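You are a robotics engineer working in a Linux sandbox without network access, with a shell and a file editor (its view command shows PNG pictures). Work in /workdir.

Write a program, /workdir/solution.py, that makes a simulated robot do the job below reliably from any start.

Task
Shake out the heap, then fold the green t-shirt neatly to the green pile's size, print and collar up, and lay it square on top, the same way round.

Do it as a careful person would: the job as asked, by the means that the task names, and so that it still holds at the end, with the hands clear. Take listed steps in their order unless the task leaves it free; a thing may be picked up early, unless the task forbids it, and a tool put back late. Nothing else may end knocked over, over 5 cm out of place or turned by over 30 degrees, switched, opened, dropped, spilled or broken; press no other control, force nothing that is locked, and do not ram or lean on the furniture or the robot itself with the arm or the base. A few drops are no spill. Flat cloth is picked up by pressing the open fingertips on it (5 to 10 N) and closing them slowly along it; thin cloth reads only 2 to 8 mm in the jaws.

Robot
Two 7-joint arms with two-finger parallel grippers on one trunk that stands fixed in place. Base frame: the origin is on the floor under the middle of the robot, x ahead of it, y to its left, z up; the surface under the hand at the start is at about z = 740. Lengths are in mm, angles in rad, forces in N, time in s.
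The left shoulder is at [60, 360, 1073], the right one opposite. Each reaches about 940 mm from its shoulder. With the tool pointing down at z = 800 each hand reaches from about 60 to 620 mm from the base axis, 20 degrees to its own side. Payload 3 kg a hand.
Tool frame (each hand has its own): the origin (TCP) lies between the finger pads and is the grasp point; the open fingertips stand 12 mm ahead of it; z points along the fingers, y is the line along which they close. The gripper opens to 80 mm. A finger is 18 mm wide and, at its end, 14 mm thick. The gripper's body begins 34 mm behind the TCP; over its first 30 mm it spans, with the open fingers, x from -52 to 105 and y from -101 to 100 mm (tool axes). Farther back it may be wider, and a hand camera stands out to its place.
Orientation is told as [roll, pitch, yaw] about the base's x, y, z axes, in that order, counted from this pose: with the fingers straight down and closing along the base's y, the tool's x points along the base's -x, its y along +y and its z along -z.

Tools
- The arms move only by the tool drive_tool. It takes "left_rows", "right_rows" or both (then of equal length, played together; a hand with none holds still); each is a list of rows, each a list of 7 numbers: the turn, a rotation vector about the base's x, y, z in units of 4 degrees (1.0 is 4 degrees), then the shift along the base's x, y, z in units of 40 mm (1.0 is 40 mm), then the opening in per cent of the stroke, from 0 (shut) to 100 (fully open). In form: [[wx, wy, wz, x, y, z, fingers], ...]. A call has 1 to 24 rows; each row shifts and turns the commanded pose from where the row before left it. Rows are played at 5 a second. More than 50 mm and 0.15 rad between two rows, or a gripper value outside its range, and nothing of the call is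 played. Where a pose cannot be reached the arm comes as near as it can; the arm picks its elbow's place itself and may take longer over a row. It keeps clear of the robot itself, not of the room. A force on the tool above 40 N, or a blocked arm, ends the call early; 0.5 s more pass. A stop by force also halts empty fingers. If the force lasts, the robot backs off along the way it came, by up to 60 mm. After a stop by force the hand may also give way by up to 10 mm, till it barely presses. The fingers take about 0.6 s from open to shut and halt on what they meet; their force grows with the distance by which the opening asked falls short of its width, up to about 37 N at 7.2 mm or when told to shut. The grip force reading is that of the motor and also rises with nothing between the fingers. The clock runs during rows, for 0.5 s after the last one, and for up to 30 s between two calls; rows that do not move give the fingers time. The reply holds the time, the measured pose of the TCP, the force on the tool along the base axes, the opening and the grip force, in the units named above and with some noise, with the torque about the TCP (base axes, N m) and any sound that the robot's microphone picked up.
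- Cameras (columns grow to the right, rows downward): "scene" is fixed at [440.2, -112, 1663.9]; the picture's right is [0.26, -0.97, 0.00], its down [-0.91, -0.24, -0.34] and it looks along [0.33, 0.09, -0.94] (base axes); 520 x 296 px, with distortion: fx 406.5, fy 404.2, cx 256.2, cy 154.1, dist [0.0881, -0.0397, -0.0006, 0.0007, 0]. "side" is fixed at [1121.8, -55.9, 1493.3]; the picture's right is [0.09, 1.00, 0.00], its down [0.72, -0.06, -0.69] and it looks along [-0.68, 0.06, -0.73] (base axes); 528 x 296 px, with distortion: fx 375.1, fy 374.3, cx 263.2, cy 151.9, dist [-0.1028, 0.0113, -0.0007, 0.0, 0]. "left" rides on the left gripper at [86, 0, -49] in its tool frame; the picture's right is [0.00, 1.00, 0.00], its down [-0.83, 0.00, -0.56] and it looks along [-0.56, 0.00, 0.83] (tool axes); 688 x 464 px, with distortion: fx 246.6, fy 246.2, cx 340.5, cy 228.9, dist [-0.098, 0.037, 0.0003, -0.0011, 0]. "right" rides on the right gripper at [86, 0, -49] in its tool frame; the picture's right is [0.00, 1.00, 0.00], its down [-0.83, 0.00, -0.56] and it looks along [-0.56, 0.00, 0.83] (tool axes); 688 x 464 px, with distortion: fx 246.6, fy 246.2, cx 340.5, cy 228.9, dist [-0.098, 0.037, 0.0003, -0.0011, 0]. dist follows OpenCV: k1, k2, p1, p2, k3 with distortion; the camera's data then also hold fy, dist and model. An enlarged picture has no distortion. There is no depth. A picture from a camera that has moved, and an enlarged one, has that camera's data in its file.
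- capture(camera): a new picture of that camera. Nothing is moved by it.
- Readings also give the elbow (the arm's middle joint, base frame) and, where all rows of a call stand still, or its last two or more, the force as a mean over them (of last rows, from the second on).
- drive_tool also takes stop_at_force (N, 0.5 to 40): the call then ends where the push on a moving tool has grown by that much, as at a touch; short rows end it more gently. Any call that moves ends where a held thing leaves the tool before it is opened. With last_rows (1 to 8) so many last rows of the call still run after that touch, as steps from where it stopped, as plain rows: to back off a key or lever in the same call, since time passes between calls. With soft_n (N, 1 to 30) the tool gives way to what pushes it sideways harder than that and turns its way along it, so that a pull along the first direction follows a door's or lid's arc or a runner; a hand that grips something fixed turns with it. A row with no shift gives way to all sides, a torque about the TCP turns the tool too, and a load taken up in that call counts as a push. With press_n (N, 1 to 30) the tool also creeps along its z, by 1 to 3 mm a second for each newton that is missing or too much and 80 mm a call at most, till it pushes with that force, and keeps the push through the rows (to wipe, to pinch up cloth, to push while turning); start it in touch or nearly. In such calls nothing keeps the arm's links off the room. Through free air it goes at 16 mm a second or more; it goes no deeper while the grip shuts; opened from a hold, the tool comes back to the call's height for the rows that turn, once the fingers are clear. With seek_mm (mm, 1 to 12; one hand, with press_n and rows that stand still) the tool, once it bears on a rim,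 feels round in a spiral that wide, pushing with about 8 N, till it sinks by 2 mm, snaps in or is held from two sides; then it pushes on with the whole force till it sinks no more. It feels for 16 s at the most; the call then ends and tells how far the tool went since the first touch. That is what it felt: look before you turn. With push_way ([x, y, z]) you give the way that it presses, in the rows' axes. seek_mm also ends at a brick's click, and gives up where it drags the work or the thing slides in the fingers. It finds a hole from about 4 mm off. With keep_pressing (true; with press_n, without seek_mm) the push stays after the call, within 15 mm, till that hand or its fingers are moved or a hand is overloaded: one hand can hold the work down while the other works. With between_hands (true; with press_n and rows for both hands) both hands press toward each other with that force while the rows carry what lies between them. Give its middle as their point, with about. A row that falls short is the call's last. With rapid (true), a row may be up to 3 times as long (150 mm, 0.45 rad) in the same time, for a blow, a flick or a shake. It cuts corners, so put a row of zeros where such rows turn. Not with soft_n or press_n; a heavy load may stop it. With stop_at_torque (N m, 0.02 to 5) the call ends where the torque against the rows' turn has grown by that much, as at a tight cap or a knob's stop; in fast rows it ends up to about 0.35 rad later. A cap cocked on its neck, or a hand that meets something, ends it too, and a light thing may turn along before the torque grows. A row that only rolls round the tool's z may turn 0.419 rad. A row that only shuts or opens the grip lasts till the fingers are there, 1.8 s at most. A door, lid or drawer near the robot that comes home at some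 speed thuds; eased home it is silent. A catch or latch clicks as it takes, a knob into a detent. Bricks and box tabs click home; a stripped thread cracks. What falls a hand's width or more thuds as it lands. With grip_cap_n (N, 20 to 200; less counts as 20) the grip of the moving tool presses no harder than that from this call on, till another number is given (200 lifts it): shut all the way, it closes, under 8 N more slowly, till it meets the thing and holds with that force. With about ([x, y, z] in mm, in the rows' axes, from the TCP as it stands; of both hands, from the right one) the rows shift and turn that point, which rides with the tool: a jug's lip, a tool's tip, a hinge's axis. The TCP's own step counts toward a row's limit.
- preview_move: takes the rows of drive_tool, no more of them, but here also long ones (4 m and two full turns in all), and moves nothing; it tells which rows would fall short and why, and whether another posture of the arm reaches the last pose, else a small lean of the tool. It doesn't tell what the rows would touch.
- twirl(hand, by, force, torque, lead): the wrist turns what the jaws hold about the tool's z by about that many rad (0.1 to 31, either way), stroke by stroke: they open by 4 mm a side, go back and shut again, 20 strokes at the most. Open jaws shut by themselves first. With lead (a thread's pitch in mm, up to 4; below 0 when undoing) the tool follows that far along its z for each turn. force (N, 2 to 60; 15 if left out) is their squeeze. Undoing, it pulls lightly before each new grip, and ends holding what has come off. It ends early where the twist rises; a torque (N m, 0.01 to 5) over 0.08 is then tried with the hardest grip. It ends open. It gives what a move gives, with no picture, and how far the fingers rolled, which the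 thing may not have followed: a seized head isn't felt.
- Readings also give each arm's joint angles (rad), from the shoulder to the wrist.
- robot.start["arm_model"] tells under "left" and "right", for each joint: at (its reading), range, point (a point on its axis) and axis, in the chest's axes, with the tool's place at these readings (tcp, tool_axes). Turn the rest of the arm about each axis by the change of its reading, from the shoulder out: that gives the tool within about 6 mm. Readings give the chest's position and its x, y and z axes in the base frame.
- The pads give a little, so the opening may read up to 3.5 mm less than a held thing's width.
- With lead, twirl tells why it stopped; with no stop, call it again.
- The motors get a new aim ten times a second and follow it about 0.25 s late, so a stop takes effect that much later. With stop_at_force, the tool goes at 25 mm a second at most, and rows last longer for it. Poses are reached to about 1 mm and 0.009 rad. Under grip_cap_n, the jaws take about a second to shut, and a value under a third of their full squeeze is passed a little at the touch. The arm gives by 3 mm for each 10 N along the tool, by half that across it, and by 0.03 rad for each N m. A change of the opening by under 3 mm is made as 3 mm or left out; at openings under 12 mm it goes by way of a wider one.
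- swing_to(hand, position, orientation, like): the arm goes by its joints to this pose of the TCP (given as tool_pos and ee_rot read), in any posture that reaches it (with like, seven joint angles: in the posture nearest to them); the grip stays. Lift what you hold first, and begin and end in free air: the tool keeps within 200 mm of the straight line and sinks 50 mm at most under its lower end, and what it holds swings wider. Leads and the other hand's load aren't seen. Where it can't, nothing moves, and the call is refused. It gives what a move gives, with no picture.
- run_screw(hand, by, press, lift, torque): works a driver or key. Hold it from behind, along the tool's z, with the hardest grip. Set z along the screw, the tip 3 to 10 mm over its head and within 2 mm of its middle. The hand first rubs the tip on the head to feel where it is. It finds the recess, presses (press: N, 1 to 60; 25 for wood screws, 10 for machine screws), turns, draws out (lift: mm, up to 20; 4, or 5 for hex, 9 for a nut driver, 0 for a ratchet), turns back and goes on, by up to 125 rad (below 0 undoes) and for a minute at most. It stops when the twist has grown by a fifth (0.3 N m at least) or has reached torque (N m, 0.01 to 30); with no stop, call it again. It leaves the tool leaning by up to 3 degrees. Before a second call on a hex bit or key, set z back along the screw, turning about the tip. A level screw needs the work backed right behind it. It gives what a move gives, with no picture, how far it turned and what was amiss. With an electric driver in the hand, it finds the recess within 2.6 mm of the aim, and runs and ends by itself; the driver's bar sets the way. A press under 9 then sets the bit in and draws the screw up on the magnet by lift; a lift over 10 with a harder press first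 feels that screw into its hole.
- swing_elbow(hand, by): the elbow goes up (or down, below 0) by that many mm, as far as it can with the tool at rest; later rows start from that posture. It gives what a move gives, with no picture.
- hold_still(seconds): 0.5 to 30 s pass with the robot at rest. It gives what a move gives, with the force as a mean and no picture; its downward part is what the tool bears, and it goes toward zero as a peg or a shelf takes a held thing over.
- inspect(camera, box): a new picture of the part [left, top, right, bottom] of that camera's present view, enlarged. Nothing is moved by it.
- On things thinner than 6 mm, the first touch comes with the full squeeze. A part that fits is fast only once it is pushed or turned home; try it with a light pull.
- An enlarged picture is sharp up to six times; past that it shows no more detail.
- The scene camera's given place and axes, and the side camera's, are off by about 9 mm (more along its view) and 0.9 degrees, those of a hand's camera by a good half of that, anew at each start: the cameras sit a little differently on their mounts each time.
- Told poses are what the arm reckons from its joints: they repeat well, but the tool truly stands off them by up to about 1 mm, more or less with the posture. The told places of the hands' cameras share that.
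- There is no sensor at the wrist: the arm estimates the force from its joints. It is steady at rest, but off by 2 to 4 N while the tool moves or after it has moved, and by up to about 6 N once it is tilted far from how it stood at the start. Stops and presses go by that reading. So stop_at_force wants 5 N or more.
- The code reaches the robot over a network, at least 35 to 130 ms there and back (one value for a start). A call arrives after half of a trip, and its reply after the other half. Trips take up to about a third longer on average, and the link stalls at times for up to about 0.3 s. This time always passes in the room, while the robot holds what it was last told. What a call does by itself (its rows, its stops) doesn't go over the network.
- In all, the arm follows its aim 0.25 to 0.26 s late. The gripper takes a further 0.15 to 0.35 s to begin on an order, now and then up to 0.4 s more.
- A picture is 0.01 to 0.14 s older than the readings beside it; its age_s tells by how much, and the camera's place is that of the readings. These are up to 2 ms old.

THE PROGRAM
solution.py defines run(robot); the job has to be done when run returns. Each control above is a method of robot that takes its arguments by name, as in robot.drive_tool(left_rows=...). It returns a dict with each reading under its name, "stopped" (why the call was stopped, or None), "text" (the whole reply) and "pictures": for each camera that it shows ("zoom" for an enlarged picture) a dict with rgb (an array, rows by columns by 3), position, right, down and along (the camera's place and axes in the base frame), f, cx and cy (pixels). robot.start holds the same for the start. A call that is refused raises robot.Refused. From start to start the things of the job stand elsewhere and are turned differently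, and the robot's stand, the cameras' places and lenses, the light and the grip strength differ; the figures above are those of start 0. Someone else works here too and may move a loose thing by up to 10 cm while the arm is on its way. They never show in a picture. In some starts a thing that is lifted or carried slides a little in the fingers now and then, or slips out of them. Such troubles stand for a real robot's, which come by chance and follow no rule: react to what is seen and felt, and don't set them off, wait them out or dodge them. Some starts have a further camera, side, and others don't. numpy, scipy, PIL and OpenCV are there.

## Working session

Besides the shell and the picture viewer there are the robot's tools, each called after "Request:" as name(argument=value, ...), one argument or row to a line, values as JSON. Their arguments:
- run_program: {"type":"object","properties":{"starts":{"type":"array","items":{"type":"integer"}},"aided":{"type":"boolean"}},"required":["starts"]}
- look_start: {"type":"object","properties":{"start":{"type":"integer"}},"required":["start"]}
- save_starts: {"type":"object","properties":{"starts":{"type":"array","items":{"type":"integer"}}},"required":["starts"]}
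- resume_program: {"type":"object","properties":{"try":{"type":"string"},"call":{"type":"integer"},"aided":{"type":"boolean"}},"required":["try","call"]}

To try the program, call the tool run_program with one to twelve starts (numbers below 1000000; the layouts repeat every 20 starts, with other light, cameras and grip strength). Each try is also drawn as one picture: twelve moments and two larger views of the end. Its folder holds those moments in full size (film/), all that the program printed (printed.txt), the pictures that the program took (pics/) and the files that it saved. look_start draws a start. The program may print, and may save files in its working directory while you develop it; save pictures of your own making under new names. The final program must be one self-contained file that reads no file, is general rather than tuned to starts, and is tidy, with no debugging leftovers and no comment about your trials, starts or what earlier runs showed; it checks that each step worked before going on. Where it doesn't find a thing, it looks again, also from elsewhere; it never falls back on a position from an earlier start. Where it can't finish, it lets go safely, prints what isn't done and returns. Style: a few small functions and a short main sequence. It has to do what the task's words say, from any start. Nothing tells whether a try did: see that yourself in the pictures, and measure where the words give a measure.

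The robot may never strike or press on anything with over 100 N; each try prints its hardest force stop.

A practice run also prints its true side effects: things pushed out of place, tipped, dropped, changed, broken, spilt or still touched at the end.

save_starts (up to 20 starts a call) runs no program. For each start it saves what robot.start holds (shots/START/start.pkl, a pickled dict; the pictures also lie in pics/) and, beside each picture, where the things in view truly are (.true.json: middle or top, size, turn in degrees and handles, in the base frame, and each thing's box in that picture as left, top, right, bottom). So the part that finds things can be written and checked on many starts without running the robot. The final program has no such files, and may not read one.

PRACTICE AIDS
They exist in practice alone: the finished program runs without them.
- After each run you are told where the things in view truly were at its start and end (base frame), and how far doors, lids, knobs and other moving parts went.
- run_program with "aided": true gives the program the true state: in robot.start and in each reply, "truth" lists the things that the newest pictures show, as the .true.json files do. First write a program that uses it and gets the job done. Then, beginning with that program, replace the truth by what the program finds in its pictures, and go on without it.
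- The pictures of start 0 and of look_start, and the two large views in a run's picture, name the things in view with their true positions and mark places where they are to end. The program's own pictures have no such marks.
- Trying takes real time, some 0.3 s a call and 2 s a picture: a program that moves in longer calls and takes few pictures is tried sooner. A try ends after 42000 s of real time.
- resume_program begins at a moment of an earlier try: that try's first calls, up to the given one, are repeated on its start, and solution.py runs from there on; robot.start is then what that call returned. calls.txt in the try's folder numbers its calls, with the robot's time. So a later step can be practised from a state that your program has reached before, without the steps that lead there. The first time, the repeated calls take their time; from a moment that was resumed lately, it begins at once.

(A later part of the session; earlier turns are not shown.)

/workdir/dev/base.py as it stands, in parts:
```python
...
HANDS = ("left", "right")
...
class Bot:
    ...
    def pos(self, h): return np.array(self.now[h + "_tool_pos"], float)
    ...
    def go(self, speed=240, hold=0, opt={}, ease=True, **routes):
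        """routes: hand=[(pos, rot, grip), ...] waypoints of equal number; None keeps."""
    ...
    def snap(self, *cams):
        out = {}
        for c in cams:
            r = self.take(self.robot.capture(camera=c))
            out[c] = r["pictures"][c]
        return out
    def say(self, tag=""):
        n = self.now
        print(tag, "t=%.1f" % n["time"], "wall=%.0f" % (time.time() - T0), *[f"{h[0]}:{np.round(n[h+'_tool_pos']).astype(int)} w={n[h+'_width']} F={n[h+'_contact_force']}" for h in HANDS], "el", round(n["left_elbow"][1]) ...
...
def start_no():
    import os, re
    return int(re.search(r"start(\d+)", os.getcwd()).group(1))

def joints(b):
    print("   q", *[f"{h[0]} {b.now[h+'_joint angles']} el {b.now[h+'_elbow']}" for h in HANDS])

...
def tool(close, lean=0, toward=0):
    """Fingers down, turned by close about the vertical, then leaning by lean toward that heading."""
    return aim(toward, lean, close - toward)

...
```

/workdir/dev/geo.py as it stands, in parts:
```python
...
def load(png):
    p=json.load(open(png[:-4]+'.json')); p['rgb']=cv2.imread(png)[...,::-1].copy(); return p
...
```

```bash
cd /workdir; ls; ls dev runs; cat dev/base.py
```

```text
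dev
pics
runs
shots
solution.py
start0
dev:
base.py
e1.py
e2.py
e3.py
e4.py
e5.py
e6.py
e7.py
e8.py
e9.py
geo.py
kin.py
m.py
m_left.png
m_right.png
m_scene.png
m_side.png
mk.sh
mont.py
o.png
show.py
v.png
v2.png

runs:
002_start1
003_start1
004_start1
004_start2
004_start4
004_start7
005_start0
005_start1
005_start10
005_start11
005_start14
005_start16
005_start2
005_start3
005_start4
005_start5
005_start7
005_start9
006_start2
007_start0
008_start0
009_start2
010_start2
011_start2
012_start2
013_start2
014_start2
import time
import cv2
import numpy as np
from scipy.spatial.transform import Rotation as Rot

DOWN = np.diag([-1.0, 1.0, -1.0])
HANDS = ("left", "right")
TABLE = 740.0
T0 = time.time()

def rpy(roll=0, pitch=0, yaw=0):
    return Rot.from_euler("xyz", [roll, pitch, yaw], degrees=True).as_matrix() @ DOWN

def frame(z, y):
    z = np.array(z, float); z /= np.linalg.norm(z)
    y = np.array(y, float); y -= z * (y @ z); y /= np.linalg.norm(y)
    return np.column_stack([np.cross(y, z), y, z])

def aim(heading=0, tilt=0, spin=0):
    """Fingers leaning by tilt toward heading, rolled by spin; as a tuple so that it can be blended."""
    return Rot.from_euler("ZYZ", [heading, -tilt, spin], degrees=True).as_matrix() @ DOWN

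class Bot:
    def __init__(self, robot):
        self.robot = robot
        self.now = dict(robot.start)
        self.grip = {h: (0.0 if self.now[h + "_width"] < 15 else min(80, self.now[h + "_width"])) for h in HANDS}
    def take(self, r):
        self.now.update(r)
        return r
    def pos(self, h): return np.array(self.now[h + "_tool_pos"], float)
    def rot(self, h): return Rot.from_euler("xyz", self.now[h + "_ee_rot"]).as_matrix() @ DOWN
    def width(self, h): return self.now[h + "_width"]
    def play(self, paths, **opt):
        """paths: hand -> list of (pos, rot, grip mm), one a row"""
        n = len(next(iter(paths.values())))
        for k in range(0, n, 24):
            args = {}
            for h, path in paths.items():
                p, R = (self.pos(h), self.rot(h)) if k == 0 else path[k - 1][:2]
                rows = []
                for q, S, g in path[k:k + 24]:
                    w = Rot.from_matrix(S @ R.T).as_rotvec(degrees=True) / 4
                    rows.append([float(v) for v in (*w, *((np.array(q) - p) / 40), min(100, g / 0.8))])
                    p, R = np.array(q, float), S
                    self.grip[h] = g
                args[h + "_rows"] = rows
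            big = max(max(np.linalg.norm(r[:3]) * np.radians(4) / 0.149, np.linalg.norm(r[3:6]) * 40 / 49.9) for rows in args.values() for r in rows)
            r = self.take(self.robot.drive_tool(**args, **opt, **({"rapid": True} if big > 1 else {})))
            if r["stopped"]:
                print("stopped:", r["stopped"])
                break
        return r
    def go(self, speed=240, hold=0, opt={}, ease=True, **routes):
        """routes: hand=[(pos, rot, grip), ...] waypoints of equal number; None keeps."""
        keys = {}
        for h, route in routes.items():
            route = [route] if isinstance(route, tuple) else route
            ks = [(self.pos(h), self.rot(h), self.grip[h])]
            for w in route:
                w = tuple(w) + (None,) * (3 - len(w))
                ks.append(tuple(ks[-1][i] if w[i] is None else (np.array(w[i], float) if i < 2 else w[i]) for i in range(3)))
            keys[h] = ks
        m = max(len(k) for k in keys.values())
        for k in keys.values(): k += [k[-1]] * (m - len(k))
        cost = [max(max(np.linalg.norm(k[i + 1][0] - k[i][0]), 330 * Rot.from_matrix(k[i + 1][1] @ k[i][1].T).magnitude(), 1e-3) for k in keys.values()) for i in range(m - 1)]
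        edge = np.r_[0, np.cumsum(cost)]
        n = int(np.ceil(edge[-1] / (speed / 5)))
        steps = np.ones(n)
        if ease and speed > 150 and n > 2:
            steps = np.r_[0.5, np.ones(n - 1), 0.5]
        at = np.r_[np.cumsum(steps) / steps.sum() * edge[-1], [edge[-1]] * hold]
        paths = {}
        for h, k in keys.items():
            paths[h] = []
            for s in at:
                i = int(np.clip(np.searchsorted(edge, s) - 1, 0, m - 2))
                u = min(1, (s - edge[i]) / cost[i])
                w = Rot.from_matrix(k[i + 1][1] @ k[i][1].T).as_rotvec()
                paths[h].append((k[i][0] + (k[i + 1][0] - k[i][0]) * u, Rot.from_rotvec(w * u).as_matrix() @ k[i][1], k[i + 1][2]))
        r = self.play(paths, **opt)
        for h, k in keys.items():
            e = np.linalg.norm(self.pos(h) - k[-1][0])
            if e > 6 and not opt: print("  MISS", h, round(e), np.round(k[-1][0]))
        return r
    def snap(self, *cams):
        out = {}
        for c in cams:
            r = self.take(self.robot.capture(camera=c))
            out[c] = r["pictures"][c]
        return out
    def say(self, tag=""):
        n = self.now
        print(tag, "t=%.1f" % n["time"], "wall=%.0f" % (time.time() - T0), *[f"{h[0]}:{np.round(n[h+'_tool_pos']).astype(int)} w={n[h+'_width']} F={n[h+'_contact_force']}" for h in HANDS], "el", round(n["left_elbow"][1]), flush=True)
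    def truth(self, show=True):
        for t in self.now.get("truth", []):
            if t["name"] == "green t-shirt":
                if show: print("   T", *[np.array(c, int) for c in t["own_corners"]], "neck", np.array(t["neck"], int), "open", t["lies_open"], "top", t["top_z"])
                return t

def start_no():
    import os, re
    return int(re.search(r"start(\d+)", os.getcwd()).group(1))

def joints(b):
    print("   q", *[f"{h[0]} {b.now[h+'_joint angles']} el {b.now[h+'_elbow']}" for h in HANDS])

def pinch(b, force=7, z=756, **spots):
    """spots: hand=(xy, R, opening)"""
    b.go(speed=350, **{h: [([*xy[:2], max(z + 90, min(b.pos(h)[2], 900))], R, o), ([*xy[:2], z + 25],)] for h, (xy, R, o) in spots.items()})
    b.go(speed=120, **{h: ([*xy[:2], z],) for h, (xy, R, o) in spots.items()})
    b.go(hold=1, opt=dict(press_n=force), **{h: (None,) for h in spots})
    b.say("pressed")
    b.go(opt=dict(press_n=force), **{h: (None, None, 0) for h in spots})
    b.say("shut")

def pinch2(b, force=7, **spots):
    """spots: hand=(xyz of the surface, R, opening)"""
    up = lambda p, d: np.array(p, float) + [0, 0, d]
    b.go(speed=350, **{h: [(up(p, 110), R, o), (up(p, 40),)] for h, (p, R, o) in spots.items()})
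    b.go(speed=120, **{h: (up(p, 15),) for h, (p, R, o) in spots.items()})
    for _ in range(3):
        b.go(hold=2, opt=dict(press_n=force), **{h: (None,) for h in spots})
        if min(b.now[h + "_contact_force"][2] for h in spots) > force - 2.5: break
    b.go(opt=dict(press_n=force), **{h: (None, None, 0) for h in spots})
    b.say("shut")

def tool(close, lean=0, toward=0):
    """Fingers down, turned by close about the vertical, then leaning by lean toward that heading."""
    return aim(toward, lean, close - toward)

def pose_of(a, A, c, C):
    """Map from the shirt's plane to the table that takes a to A and points c toward C."""
    z = lambda p: complex(p[0], p[1])
    r = (z(C) - z(A)) / (z(c) - z(a)); r /= abs(r)
    def f(u, w):
        p = z(A) + r * (complex(u, w) - z(a))
        return np.array([p.real, p.imag])
    return f, np.degrees(np.angle(r))

def look(b, *hands):
    b.go(speed=400, **{h: [(b.pos(h) + [0, 0, 90],), ([540, 200 if h == "left" else -200, 1230], aim(0, -15), 80)] for h in hands})
    b.snap(*hands); b.say("look"); return b.truth()

SHOULDER = {"left": np.array([60, 360, 1073.]), "right": np.array([60, -360, 1073.])}
def stretch(h, p, R):
    """Distance from the shoulder to the wrist's middle."""
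    z = R[:, 2]; f = np.array(p, float) - 213 * z - SHOULDER[h]
    return np.hypot(f @ z, np.linalg.norm(f - (f @ z) * z) - 88)

def reach(h, p, close):
    """Fingertips level, closing along the turn close, leaning no more than the reach asks for."""
    best = None
    for off in range(0, 91, 10):
        for c in (close + off, close - off):
            for lean in (0, 5, -5, 10, -10, 15, -15, 20, -20, -25, -30):
                R = aim(c, lean); s = stretch(h, p, R)
                if s < 705: return R
                if best is None or s < best[0]: best = s, R
    return best[1]
```

```bash
cd /workdir; cat dev/geo.py dev/show.py dev/kin.py dev/mk.sh; cat dev/e3.py
```

```text
import pickle, numpy as np, cv2, json, glob
def project(p, P):
    P=np.asarray(P,float)
    d=P-np.asarray(p['position'])
    x=d@np.asarray(p['right']); y=d@np.asarray(p['down']); z=d@np.asarray(p['along'])
    ok=z>1
    z=np.where(ok,z,1)
    x=x/z;y=y/z
    k1,k2,p1,p2,k3=p.get('dist',[0]*5)
    r2=x*x+y*y
    g=1+k1*r2+k2*r2**2+k3*r2**3
    u=p['f']*(x*g+2*p1*x*y+p2*(r2+2*x*x))+p['cx']
    v=p.get('fy',p['f'])*(y*g+p1*(r2+2*y*y)+2*p2*x*y)+p['cy']
    ok&=r2<(3.5 if p['f']<330 else 1.0)
    return np.where(ok,u,-1),np.where(ok,v,-1)
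def ortho(p,z=740,x0=300,x1=1700,y0=-600,y1=800,s=2.):
    X,Y=np.meshgrid(np.arange(x1,x0,-s),np.arange(y1,y0,-s),indexing='ij')
    u,v=project(p,np.stack([X,Y,np.full_like(X,z)],-1))
    return cv2.remap(np.ascontiguousarray(p['rgb']),u.astype('f4'),v.astype('f4'),cv2.INTER_LINEAR)
def grid(im,x0=300,x1=1700,y0=-600,y1=800,s=2.):
    im=im.copy()
    for x in range(int(np.ceil(x0/100))*100,x1,100):
        r=min(int((x1-x)/s),im.shape[0]-1); im[r,::4]=(255,0,0); cv2.putText(im,str(x),(0,r),0,0.35,(255,255,0),1)
    for y in range(int(np.ceil(y0/100))*100,y1,100):
        c=min(int((y1-y)/s),im.shape[1]-1); im[::4,c]=(255,0,0); cv2.putText(im,str(y),(c,10),0,0.35,(255,255,0),1)
    return im
def load(png):
    p=json.load(open(png[:-4]+'.json')); p['rgb']=cv2.imread(png)[...,::-1].copy(); return p
if __name__=='__main__':
    ims=[]
    for i,c in [(0,'left'),(0,'right'),(0,'scene'),(9,'side')]:
        s=pickle.load(open(f'shots/{i}/start.pkl','rb'))
        ims.append(grid(ortho(s['pictures'][c])))
    cv2.imwrite('dev/o.png',np.vstack([np.hstack(ims[:2]),np.hstack(ims[2:])])[...,::-1])
    for i in range(20):
        s=pickle.load(open(f'shots/{i}/start.pkl','rb'))
        print(i,[(c,p['rgb'].shape[:2],p['f']) for c,p in s['pictures'].items()], s['pictures']['left']['position']-np.array(s['left_tool_pos']), s['pictures']['left']['along'])
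# show.py run  spec...   spec = cam:index[:o]  (o = rectified)
import sys; sys.path.insert(0,'/workdir/dev')
from geo import *
run=sys.argv[1]; ims=[]
for s in sys.argv[2:]:
    a=s.split(':'); r=run
    if len(a)>3: r=a[3]
    fs=sorted(glob.glob(f'/workdir/runs/{r}/pics/*_{a[0]}.png')); p=load(fs[int(a[1])])
    if len(a)>2 and a[2]:
        z=742 if a[2]=='o' else float(a[2])
        im=grid(ortho(p,z,420,1100,-480,540,1.6),420,1100,-480,540,1.6)
    else: im=cv2.resize(p['rgb'],(638,int(638*p['rgb'].shape[0]/p['rgb'].shape[1])),interpolation=cv2.INTER_CUBIC)
    c=np.zeros((430,640,3),np.uint8); c[:im.shape[0],:im.shape[1]]=im[:430,:640]
    cv2.putText(c,r+' '+fs[int(a[1])].split('/')[-1],(200,424),0,0.45,(255,0,0),1); ims.append(c)
n=2 if len(ims) in (2,4) else min(3,len(ims))
while len(ims)%n: ims.append(np.zeros_like(ims[0]))
cv2.imwrite('/workdir/dev/v.png',np.vstack([np.hstack(ims[i:i+n]) for i in range(0,len(ims),n)])[...,::-1])
import pickle, numpy as np
from scipy.spatial.transform import Rotation as Rot
from scipy.optimize import least_squares
import sys; sys.path.insert(0,'/workdir/dev')
from base import rpy, frame
S=pickle.load(open('/workdir/shots/0/start.pkl','rb'))
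M=S['arm_model']; CH=np.array([0,0,1073.])
def rod(a,t):
    K=np.array([[0,-a[2],a[1]],[a[2],0,-a[0]],[-a[1],a[0],0]])
    return np.eye(3)+np.sin(t)*K+(1-np.cos(t))*K@K
def fk(h,q):
    m=M[h]; R=np.eye(3); t=CH.copy(); pts=[]; axs=[]
    for a,p,q0,qi in zip(m['axis'],m['point'],m['at'],q):
        a=np.array(a);a=a/np.linalg.norm(a);p=np.array(p)
        pts.append(R@p+t); axs.append(R@a)
        Ri=rod(a,qi-q0)
        t=t+R@(p-Ri@p); R=R@Ri
    return R@np.array(m['tcp'])+t, R@np.array(m['tool_axes']).T, np.array(pts), np.array(axs)
def ik(h,p,R,q0=None,it=60):
    m=M[h]; lo,hi=np.array(m['range']).T
    q=np.array(m['at'] if q0 is None else q0,float)
    for _ in range(it):
        P,Q,pts,ax=fk(h,q)
        e=np.r_[(np.array(p)-P)/300,Rot.from_matrix(R@Q.T).as_rotvec()]
        if np.abs(e).max()<1e-3: break
        J=np.vstack([np.cross(ax,P-pts).T/300,ax.T])
        free=np.ones(7,bool)
        for _ in range(3):
            Jf=J*free
            dq=Jf.T@np.linalg.solve(Jf@Jf.T+1e-3*np.eye(6),e)
            bad=((q<=lo+1e-6)&(dq<0))|((q>=hi-1e-6)&(dq>0))
            if not bad.any(): break
            free&=~bad
        dq*=min(1,0.3/np.abs(dq).max())
        q=np.clip(q+dq,lo,hi)
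    P,Q,pts,ax=fk(h,q)
    return q,np.linalg.norm(P-p),np.degrees(Rot.from_matrix(R@Q.T).magnitude()),pts
def track(h,poses,q0=None,show=True):
    q=np.array(M[h]['at'] if q0 is None else q0)
    for p,R in poses:
        P,Q,_,_=fk(h,q); w=Rot.from_matrix(R@Q.T).as_rotvec(); worst=0; ym=-1e9
        for s in np.linspace(0,1,13)[1:]:
            q,e,a,pts=ik(h,P+(np.array(p)-P)*s,Rot.from_rotvec(w*s).as_matrix()@Q,q,25)
            worst=max(worst,e); ym=max(ym,pts[:,1].max())
        if show: print(h,np.round(p),'err %.0f/%.0f worst %.0f'%(e,a,worst),'q',np.round(q,2),'elbow',np.round(pts[3]),'wrist',np.round(pts[4]),'ymax %.0f'%ym)
    return q
if __name__=='__main__':
    print(fk('left',[0.127, -0.524, 0.019, 2.257, 0.01, 1.405, 0.143])[:1])
    track('left',[([450,300,1200],rpy()),([566.6, 336.4, 1122.6],rpy(-10,51,42))])
    for h,sg in (('left',1),('right',-1)):
        sh=np.array([60,360*sg,0])
        for z,tilt in [(850,90),(850,70),(850,50),(1000,90),(1200,90),(1400,90),(1600,90),(1750,90),(1500,45),(1600,60)]:
            p=np.array([480,-50,z]); d=(p-sh)*[1,1,0]; d=d/np.linalg.norm(d)
            t=np.radians(tilt)
            R=frame(d*np.sin(t)+[0,0,-np.cos(t)],np.cross([0,0,1],d))
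            print(z,tilt,end=' '); track(h,[(p,R)])
#!/bin/bash
# build solution.py from dev parts
cd /workdir; cat "$@" > solution.py

def run(robot):
    b = Bot(robot)
    s = start_no()
    c = np.array(b.truth()["own_corners"])
    mid = np.array(b.truth(False)["centre"])
    first = 2 if s % 2 == 0 else 0
    d = (mid - c[first])[:2]; d /= np.linalg.norm(d)
    b.go(speed=400, left=([620, 250, 1000], aim(-50, 25, -30)), right=([*c[first][:2], 950], aim()))
    pinch(b, right=(c[first][:2] + d * (8 if first else 0), aim(), 60 if first else 40))
    b.go(speed=350, right=[([650, -180, 1100], aim(20, 20)), ([620, -60, 1620], aim(25, 60))], hold=2)
    b.snap("left", "right", "side"); b.say("hang"); t = b.truth()
    c = np.array(t["own_corners"])
    low = int(np.argmin(c[:, 2])); L = 1620 - c[low, 2]
    p = b.pos("right")
    p1 = p + [650 - c[low, 0], -20 - c[low, 1], TABLE - c[low, 2]]
    b.go(speed=250, right=[(p1,), (p1 + [0, -260, -230], aim(10, 40))], left=([560, 130, 1050], aim(-40, 0, 0)))
    b.snap("left", "right", "side"); b.say("laid"); t = b.truth()
    c = np.array(t["own_corners"])
    pinch(b, left=(c[low, :2] + [0, -18], aim(-90, 0, 0), 60))
    D = L - 35
    b.go(speed=300, left=[([650, 0, 950], aim(-90, 0)), ([720, 230, 1320], aim(-10, 30, -80))], right=[(None,), ([720, 230 - D, 1320], aim(0, 30))])
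    b.snap("left", "right", "side"); b.say("diag"); b.truth(); joints(b)
    v = s % 6 // 2
    def both(pts, **k):
        b.go(left=[([x, 230, z], aim(-10, tl, -80)) for x, z, tl in pts], right=[([x, 230 - D, z], aim(0, tl)) for x, z, tl in pts], **k)
    if v == 0:
        both([(870, 1270, 50)], speed=250, hold=2)
        both([(450, 820, 0)], speed=250)
    elif v == 1:
        both([(500, 1330, 20)], speed=300)
        both([(830, 1250, 40), (780, 1100, 30), (450, 820, 0)], speed=700, ease=False)
    else:
        both([(400, 1250, 10), (400, 880, 0), (760, 820, 15)], speed=300)
    b.snap("left", "right", "side", "scene"); b.say("down"); b.truth(); joints(b)
    b.go(left=(None, None, 50), right=(None, None, 50))
    b.go(speed=400, left=[(b.pos("left") + [0, 0, 100],), ([520, 200, 1230], aim(0, -15), 80)], right=[(b.pos("right") + [0, 0, 100],), ([520, -200, 1230], aim(0, -15), 80)])
    b.snap("left", "right", "side", "scene"); b.say("end"); b.truth(); joints(b)
```

View /workdir/start0/pics/000_scene.png

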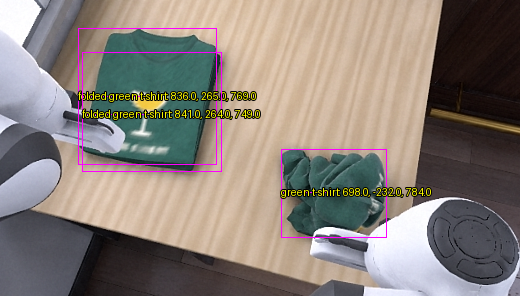

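View /workdir/start0/pics/000_side.png

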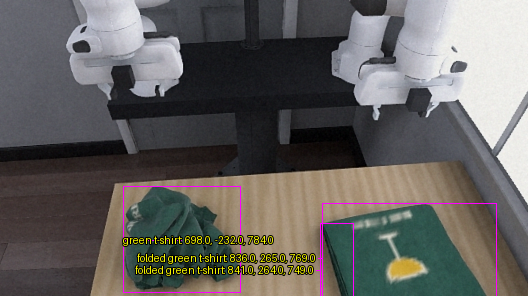

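```bash
cd /workdir; ls shots shots/0 shots/0/pics; cat shots/0/pics/*scene.true.json | tr -d ' \n' | head -c 2500; echo; cat dev/e9.py; python3 - <<'E'
import json,glob
for i in range(20):
    f=glob.glob(f'/workdir/shots/{i}/pics/*scene.true.json')
    if not f: continue
    t=json.load(open(f[0]))
    t=t if isinstance(t,list) else t.get('things',t)
    print(i,[(x.get('centre') or x.get('middle'),x.get('yaw_deg',x.get('yaw'))) for x in t if 'folded' in x['name']], len(glob.glob(f'/workdir/shots/{i}/pics/*.png')))
E
```

```text
shots:
0
1
10
11
12
13
14
15
16
17
18
19
2
3
4
5
6
7
8
9

shots/0:
pics
start.pkl

shots/0/pics:
000_left.json
000_left.png
000_left.true.json
000_right.json
000_right.png
000_right.true.json
000_scene.json
000_scene.png
000_scene.true.json
000_side.json
000_side.png
000_side.true.json
{"time_s":0.0,"things":[{"name":"greent-shirt","centre":[698.0,-232.0,784.0],"corners":[[788.0,-303.0,743.0],[764.0,-88.0,747.0],[590.0,-161.0,750.0],[635.0,-308.0,802.0]],"top_z":884.0,"own_corners":[[792.0,-225.0,743.0],[688.0,-251.0,742.0],[779.0,-107.0,752.0],[767.0,-292.0,741.0]],"lies_open":0.12,"neck":[589.0,-201.0,744.0],"box":[281,149,386,237]},{"name":"foldedgreent-shirt","centre":[836.0,265.0,769.0],"size":[286.0,372.0,20.0],"yaw":-83.0,"tilt":0,"foot_top_z":[760.0,779.0],"box":[78,28,216,164]},{"name":"foldedgreent-shirt","centre":[841.0,264.0,749.0],"size":[286.0,372.0,20.0],"yaw":-86.0,"tilt":0,"foot_top_z":[736.0,762.0],"box":[82,52,221,171]}]}

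def run(robot):
    b = Bot(robot)
    def side(pts, D=635, **k):
        b.go(right=[([x, -290, z], tool(90, tl)) for x, z, tl in pts], left=[([x, -290 + D, z], tool(-90, tl)) for x, z, tl in pts], **k)
    side([(970, 1265, 75)], speed=240, hold=1)
    side([(800, 1075, 45), (560, 830, 10), (510, 765, 0)], speed=250)
    side([(510, 760, 0)], D=620)
    b.go(left=(None, None, 30), right=(None, None, 30))
    t = look(b, "left", "right"); b.snap("side")
    f, a = pose_of((0, 11), t["neck"], (345, 160), t["own_corners"][3])
    ps = np.array([*f(270, 125), TABLE]); ph = np.array(t["own_corners"][0]) + [-5, -5, -2]
    print(ps, ph, a)
    pinch2(b, right=(ps, reach("right", ps + [0, 0, 14], 0), 45), left=(ph, reach("left", ph + [0, 0, 14], 0), 45))
    fold = 505 + 286
    def arc(p, x, z):
        r = (p[0] - x) / 2
        return [([x + r + r * np.cos(t), p[1], p[2] + 14 + (z - p[2]) * t / np.pi + (15 + 0.7 * r) * np.sin(t)], tool(0, 15 - 25 * t / np.pi)) for t in np.linspace(0, np.pi, 6)[1:]]
    b.go(speed=150, right=arc(ps, 2 * fold - ps[0] + 5, 748), left=arc(ph, 2 * fold - ph[0] - 25, ph[2] + 6))
    b.go(left=(None, None, 30), right=(None, None, 30))
    t = look(b, "left", "right"); b.snap("side", "scene")
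0 [([836.0, 265.0, 769.0], -83.0), ([841.0, 264.0, 749.0], -86.0)] 4
1 [([781.0, 319.0, 769.0], -96.0), ([785.0, 306.0, 749.0], -98.0)] 4
2 [([768.0, 250.0, 769.0], -72.0), ([772.0, 243.0, 749.0], -75.0)] 4
3 [([804.0, 323.0, 769.0], -96.0), ([808.0, 310.0, 749.0], -99.0)] 4
4 [([788.0, 292.0, 769.0], -103.0), ([789.0, 286.0, 749.0], -105.0)] 4
5 [([841.0, 276.0, 769.0], -107.0), ([841.0, 276.0, 749.0], -109.0)] 4
6 [([787.0, 329.0, 769.0], -93.0), ([792.0, 316.0, 749.0], -96.0)] 4
7 [([809.0, 295.0, 769.0], -93.0), ([814.0, 283.0, 749.0], -96.0)] 4
8 [([740.0, 298.0, 769.0], -91.0), ([746.0, 289.0, 749.0], -93.0)] 4
9 [([735.0, 323.0, 769.0], -97.0), ([738.0, 312.0, 749.0], -100.0)] 4
10 [([742.0, 262.0, 769.0], -80.0), ([747.0, 264.0, 749.0], -83.0)] 4
11 [([781.0, 270.0, 769.0], -109.0), ([780.0, 271.0, 749.0], -112.0)] 4
12 [([738.0, 303.0, 769.0], -73.0), ([742.0, 297.0, 749.0], -76.0)] 4
13 [([820.0, 330.0, 769.0], -79.0), ([825.0, 330.0, 749.0], -82.0)] 4
14 [([723.0, 273.0, 769.0], -82.0), ([727.0, 274.0, 749.0], -84.0)] 4
15 [([765.0, 330.0, 769.0], -75.0), ([770.0, 326.0, 749.0], -78.0)] 4
16 [] 4
17 [([782.0, 291.0, 769.0], -92.0), ([787.0, 280.0, 749.0], -95.0)] 4
18 [([784.0, 341.0, 769.0], -97.0), ([787.0, 329.0, 749.0], -100.0)] 4
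19 [([710.0, 288.0, 769.0], -89.0), ([716.0, 281.0, 749.0], -92.0)] 4
```

```bash
cd /workdir; cat > dev/e10.py <<'E'

def piles(b, tag=""):
    b.snap("side")
    ps = [t for t in b.now["truth"] if t["name"].startswith("folded")]
    ps.sort(key=lambda t: -t["centre"][2])
    print(tag, [(t["centre"], t["yaw"], t["tilt"]) for t in ps])
    return np.array(ps[0]["centre"][:2]), ps[0]["yaw"] + 90

def turn(a):
    a = np.radians(a); return np.array([[np.cos(a), -np.sin(a)], [np.sin(a), np.cos(a)]])

def run(robot):
    b = Bot(robot)
    c, a = piles(b, "start")
    if start_no() == 8:
        p = c + turn(a) @ [-20, 0]
        b.go(speed=300, left=[([*p, 900], tool(0), 80), ([*p, 795],)])
        b.go(hold=2, opt=dict(press_n=8), left=(None,))
        b.say("pressed")
        b.go(speed=80, opt=dict(press_n=8), left=(b.pos("left") + [0, -100, 0],))
        b.say("dragged"); piles(b)
        b.go(speed=150, opt=dict(press_n=8), left=(None, tool(-40)))
        b.say("turned"); piles(b)
        b.go(speed=300, left=(b.pos("left") + [0, 0, 100],))
    else:
        z = 777 if start_no() == 14 else 757
        def poses(c, a, gap, z):
            return dict(left=([*(c + turn(a) @ [-110, 152 + gap]), z], tool(90 + a), 50), right=([*(c + turn(a) @ [-110, -152 - gap]), z], tool(-90 + a), 50))
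        b.go(speed=300, **poses(c, a, 20, 900))
        b.go(speed=200, **poses(c, a, 20, z)); b.say("down")
        for gap in (5, 0, -3):
            b.go(speed=50, **poses(c, a, gap, z)); b.say("gap %d" % gap)
        piles(b)
        c2 = c + [-30, -100]
        b.go(speed=80, **poses(c2, a, -3, z)); b.say("moved"); piles(b)
        ways = [poses(c2, a - t, -3, z) for t in range(5, 46, 5)]
        b.go(speed=80, **{h: [w[h] for w in ways] for h in HANDS}); b.say("turned"); piles(b); joints(b)
        b.snap("left", "right")
        b.go(speed=50, **poses(c2, a - 45, 15, z))
        b.go(speed=200, **poses(c2, a - 45, 15, 900)); piles(b)
E
dev/mk.sh dev/base.py dev/e10.py
```

```text
(no output)
```

Request:
run_program(
  starts=[8,14,10],
  aided=true,
)

```text
start 8: the program ran to its end; ended at 9 s after 8 calls; force stops 0; side effects: staff pile was pushed out of place; picture: runs/015_start8/film.png
truly, at the start (base frame, mm): green t-shirt middle [698.0, -233.0, 784.0], its own corners (two of the hem, then the upper outer ends) [[792.0, -225.0, 743.0], [688.0, -251.0, 742.0], [779.0, -108.0, 752.0], [767.0, -292.0, 741.0]], the middle of its top edge [589.0, -201.0, 744.0], 12% lying open; folded green t-shirt middle [740.0, 298.0, 769.0], turned -91.0 degrees; folded green t-shirt middle [746.0, 289.0, 749.0], turned -93.0 degrees
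truly, at the end (base frame, mm): green t-shirt middle [698.0, -233.0, 784.0], its own corners (two of the hem, then the upper outer ends) [[792.0, -225.0, 743.0], [688.0, -251.0, 742.0], [779.0, -108.0, 752.0], [767.0, -292.0, 741.0]], the middle of its top edge [589.0, -201.0, 744.0], 12% lying open; folded green t-shirt middle [741.0, 240.0, 769.0], turned -86.0 degrees; folded green t-shirt middle [746.0, 238.0, 749.0], turned -89.0 degrees
start [([740.0, 298.0, 769.0], -91.0, 0), ([746.0, 289.0, 749.0], -93.0, 0)]
pressed t=3.7 wall=3 l:[720 298 790] w=80.0 F=[-1.7, 0.8, 2.0] r:[ 506 -201 1061] w=80.0 F=[-0.3, 1.9, 0.3] el 333
dragged t=5.7 wall=7 l:[720 199 788] w=80.0 F=[-1.2, 5.8, 8.0] r:[ 505 -201 1061] w=80.0 F=[0.3, 1.8, 1.0] el 293
 [([741.0, 240.0, 768.0], -86.0, 0), ([746.0, 238.0, 749.0], -89.0, 0)]
turned t=8.0 wall=11 l:[720 197 788] w=79.6 F=[0.4, 1.2, 6.9] r:[ 505 -201 1061] w=80.0 F=[-1.2, 2.0, 1.5] el 315
 [([741.0, 240.0, 768.0], -86.0, 0), ([746.0, 238.0, 749.0], -89.0, 0)]

start 14: the program ran to its end; ended at 16 s after 16 calls; force stops 0; side effects: staff pile was pushed out of place; picture: runs/015_start14/film.png
truly, at the start (base frame, mm): green t-shirt middle [698.0, -233.0, 784.0], its own corners (two of the hem, then the upper outer ends) [[792.0, -225.0, 743.0], [688.0, -251.0, 742.0], [779.0, -108.0, 752.0], [767.0, -292.0, 741.0]], the middle of its top edge [589.0, -201.0, 744.0], 12% lying open; folded green t-shirt middle [723.0, 273.0, 769.0], turned -82.0 degrees; folded green t-shirt middle [727.0, 274.0, 749.0], turned -84.0 degrees
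truly, at the end (base frame, mm): green t-shirt middle [698.0, -233.0, 784.0], its own corners (two of the hem, then the upper outer ends) [[792.0, -225.0, 743.0], [688.0, -251.0, 742.0], [779.0, -108.0, 752.0], [767.0, -292.0, 741.0]], the middle of its top edge [589.0, -201.0, 744.0], 12% lying open; folded green t-shirt middle [726.0, 264.0, 749.0], turned -84.0 degrees; folded green t-shirt middle [699.0, 175.0, 769.0], turned -113.0 degrees
start [([723.0, 273.0, 769.0], -82.0, 0), ([727.0, 274.0, 749.0], -84.0, 0)]
down t=4.6 wall=3 l:[590 428 776] w=49.9 F=[-0.2, 1.5, 2.4] r:[639  87 777] w=49.9 F=[-0.3, 0.9, -0.3] el 385
gap 5 t=5.7 wall=3 l:[592 414 778] w=49.9 F=[-1.0, 1.7, 1.3] r:[635 103 777] w=49.9 F=[0.3, -1.8, -0.8] el 379
gap 0 t=6.5 wall=4 l:[593 408 778] w=49.9 F=[-1.3, 0.9, 1.7] r:[636 107 776] w=49.9 F=[0.1, -1.2, 0.2] el 378
gap -3 t=7.3 wall=5 l:[594 405 777] w=49.9 F=[-0.9, 0.9, 1.1] r:[635 110 778] w=49.9 F=[0.8, -0.8, 0.2] el 377
 [([723.0, 273.0, 769.0], -82.0, 0), ([727.0, 274.0, 749.0], -84.0, 0)]
moved t=9.4 wall=7 l:[564 305 777] w=49.9 F=[0.3, 0.9, -0.6] r:[605  11 777] w=49.9 F=[0.9, 0.6, -0.7] el 334
 [([696.0, 178.0, 770.0], -80.0, 0), ([726.0, 264.0, 749.0], -84.0, 0)]
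  MISS left 35 [695. 358. 777.]
  MISS right 42 [515. 120. 777.]
turned t=13.4 wall=12 l:[660 355 777] w=49.9 F=[-1.0, 1.8, 0.9] r:[532  82 777] w=49.9 F=[0.9, 1.4, -0.1] el 374
 [([699.0, 175.0, 769.0], -113.0, 0), ([726.0, 264.0, 749.0], -84.0, 0)]
   q l [-0.084, 0.634, 0.087, 2.004, -0.12, 0.506, 1.206] el [312.9, 374.1, 1278.9] r [1.77, 1.524, -1.346, 1.705, 1.55, 1.34, 2.07] el [76.0, -33.8, 1069.9]
  MISS left 42 [706. 373. 777.]
  MISS right 35 [505. 106. 777.]
  MISS left 114 [706. 373. 900.]
  MISS right 128 [505. 106. 900.]
 [([699.0, 175.0, 769.0], -113.0, 0), ([726.0, 264.0, 749.0], -84.0, 0)]

start 10: the program ran to its end; ended at 16 s after 16 calls; force stops 0; side effects: staff pile was pushed out of place; picture: runs/015_start10/film.png
truly, at the start (base frame, mm): green t-shirt middle [698.0, -233.0, 784.0], its own corners (two of the hem, then the upper outer ends) [[792.0, -225.0, 743.0], [688.0, -251.0, 742.0], [779.0, -108.0, 752.0], [767.0, -292.0, 741.0]], the middle of its top edge [589.0, -201.0, 744.0], 12% lying open; folded green t-shirt middle [742.0, 262.0, 769.0], turned -80.0 degrees; folded green t-shirt middle [747.0, 264.0, 749.0], turned -83.0 degrees
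truly, at the end (base frame, mm): green t-shirt middle [698.0, -233.0, 784.0], its own corners (two of the hem, then the upper outer ends) [[792.0, -225.0, 743.0], [688.0, -251.0, 742.0], [779.0, -108.0, 752.0], [767.0, -292.0, 741.0]], the middle of its top edge [589.0, -201.0, 744.0], 12% lying open; folded green t-shirt middle [713.0, 171.0, 749.0], turned -118.0 degrees; folded green t-shirt middle [717.0, 164.0, 769.0], turned -117.0 degrees
start [([742.0, 262.0, 769.0], -80.0, 0), ([747.0, 264.0, 749.0], -83.0, 0)]
down t=4.8 wall=3 l:[604 412 758] w=49.9 F=[1.2, -0.7, 0.7] r:[664  74 758] w=49.9 F=[-0.4, 0.4, -0.5] el 365
gap 5 t=5.8 wall=3 l:[607 398 757] w=49.9 F=[1.0, -0.3, 0.2] r:[661  88 756] w=49.9 F=[0.4, 0.1, -0.6] el 358
gap 0 t=6.6 wall=4 l:[607 393 757] w=49.9 F=[0.9, -0.5, 0.1] r:[660  93 758] w=49.9 F=[0.0, -0.9, -0.9] el 354
gap -3 t=7.5 wall=5 l:[608 392 757] w=49.9 F=[-0.3, 4.2, 1.2] r:[661  94 758] w=49.9 F=[0.2, -6.6, 1.8] el 355
 [([743.0, 263.0, 769.0], -80.0, 0), ([748.0, 266.0, 749.0], -83.0, 0)]
moved t=9.7 wall=9 l:[577 291 756] w=50.3 F=[-1.4, 10.3, 2.0] r:[630  -6 756] w=50.3 F=[4.7, -6.0, -1.6] el 309
 [([714.0, 163.0, 769.0], -80.0, 0), ([718.0, 166.0, 749.0], -82.0, 0)]
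  MISS left 23 [707. 347. 757.]
  MISS right 28 [536. 103. 757.]
turned t=13.2 wall=15 l:[684 344 758] w=49.9 F=[1.5, 6.6, 4.4] r:[546  77 756] w=49.9 F=[-3.3, -7.5, -0.9] el 357
 [([715.0, 163.0, 770.0], -116.0, 0), ([712.0, 170.0, 749.0], -116.0, 0)]
   q l [0.007, 0.726, 0.017, 1.887, -0.017, 0.527, 1.147] el [331.1, 356.8, 1254.8] r [1.716, 1.548, -1.319, 1.656, 1.576, 1.321, 2.073] el [93.1, -35.1, 1059.0]
  MISS left 33 [718. 362. 757.]
  MISS right 22 [526.  88. 757.]
  MISS left 129 [718. 362. 900.]
  MISS right 141 [526.  88. 900.]
 [([717.0, 164.0, 769.0], -117.0, 0), ([713.0, 171.0, 749.0], -118.0, 0)]
```

```bash
cd /workdir; grep -n "short\|near\|reach" runs/015_start10/calls.txt | head -5; tail -8 runs/015_start10/calls.txt | cut -c1-300; cat > dev/e11.py <<'E'

def run(robot):
    b = Bot(robot)
    s = start_no()
    a, C = [(25, (650, 235)), (35, (650, 220)), (25, (650, 235)), (15, (650, 235))][s % 4]
    camL = 90 if s % 4 < 2 else -90
    e = np.array([np.cos(np.radians(a)), np.sin(np.radians(a))]); n = np.array([-e[1], e[0]])
    def pose(C, sn, z, tl, tr):
        return dict(left=([*(C + 148 * e + sn * n), z], tool(a + camL, tl, a - 90), 0), right=([*(C - 174 * e + sn * n), z], tool(a - 90, tr, a + 90), 0))
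    def step(tag, *p):
        r = b.go(speed=300, **pose(*p))
        print(tag, r["stopped"], [l for l in r["text"].split("\n") if "short" in l or "near" in l][:2]); joints(b)
    S = np.array([730, -135.]); C = np.array(C, float)
    b.go(speed=400, left=([750, 200, 1050], tool(a + camL)), right=([520, -150, 1050], tool(a - 90)))
    step("pick", S, 143, 900, 0, 0)
    step("lift", C, -130, 1290, 20, 30)
    step("touch", C, 76, 1290, 10, 60)
    step("rev", C, -143, 1070, 25, 20)
    step("fin", C, 143, 810, 0, 10)
E
dev/mk.sh dev/base.py dev/e11.py
```

```text
9 9.8 s capture
10 13.2 s drive_tool
11 13.4 s capture
12 13.5 s capture
13 13.6 s capture
14 14.5 s drive_tool
15 15.3 s drive_tool
16 15.4 s capture
```

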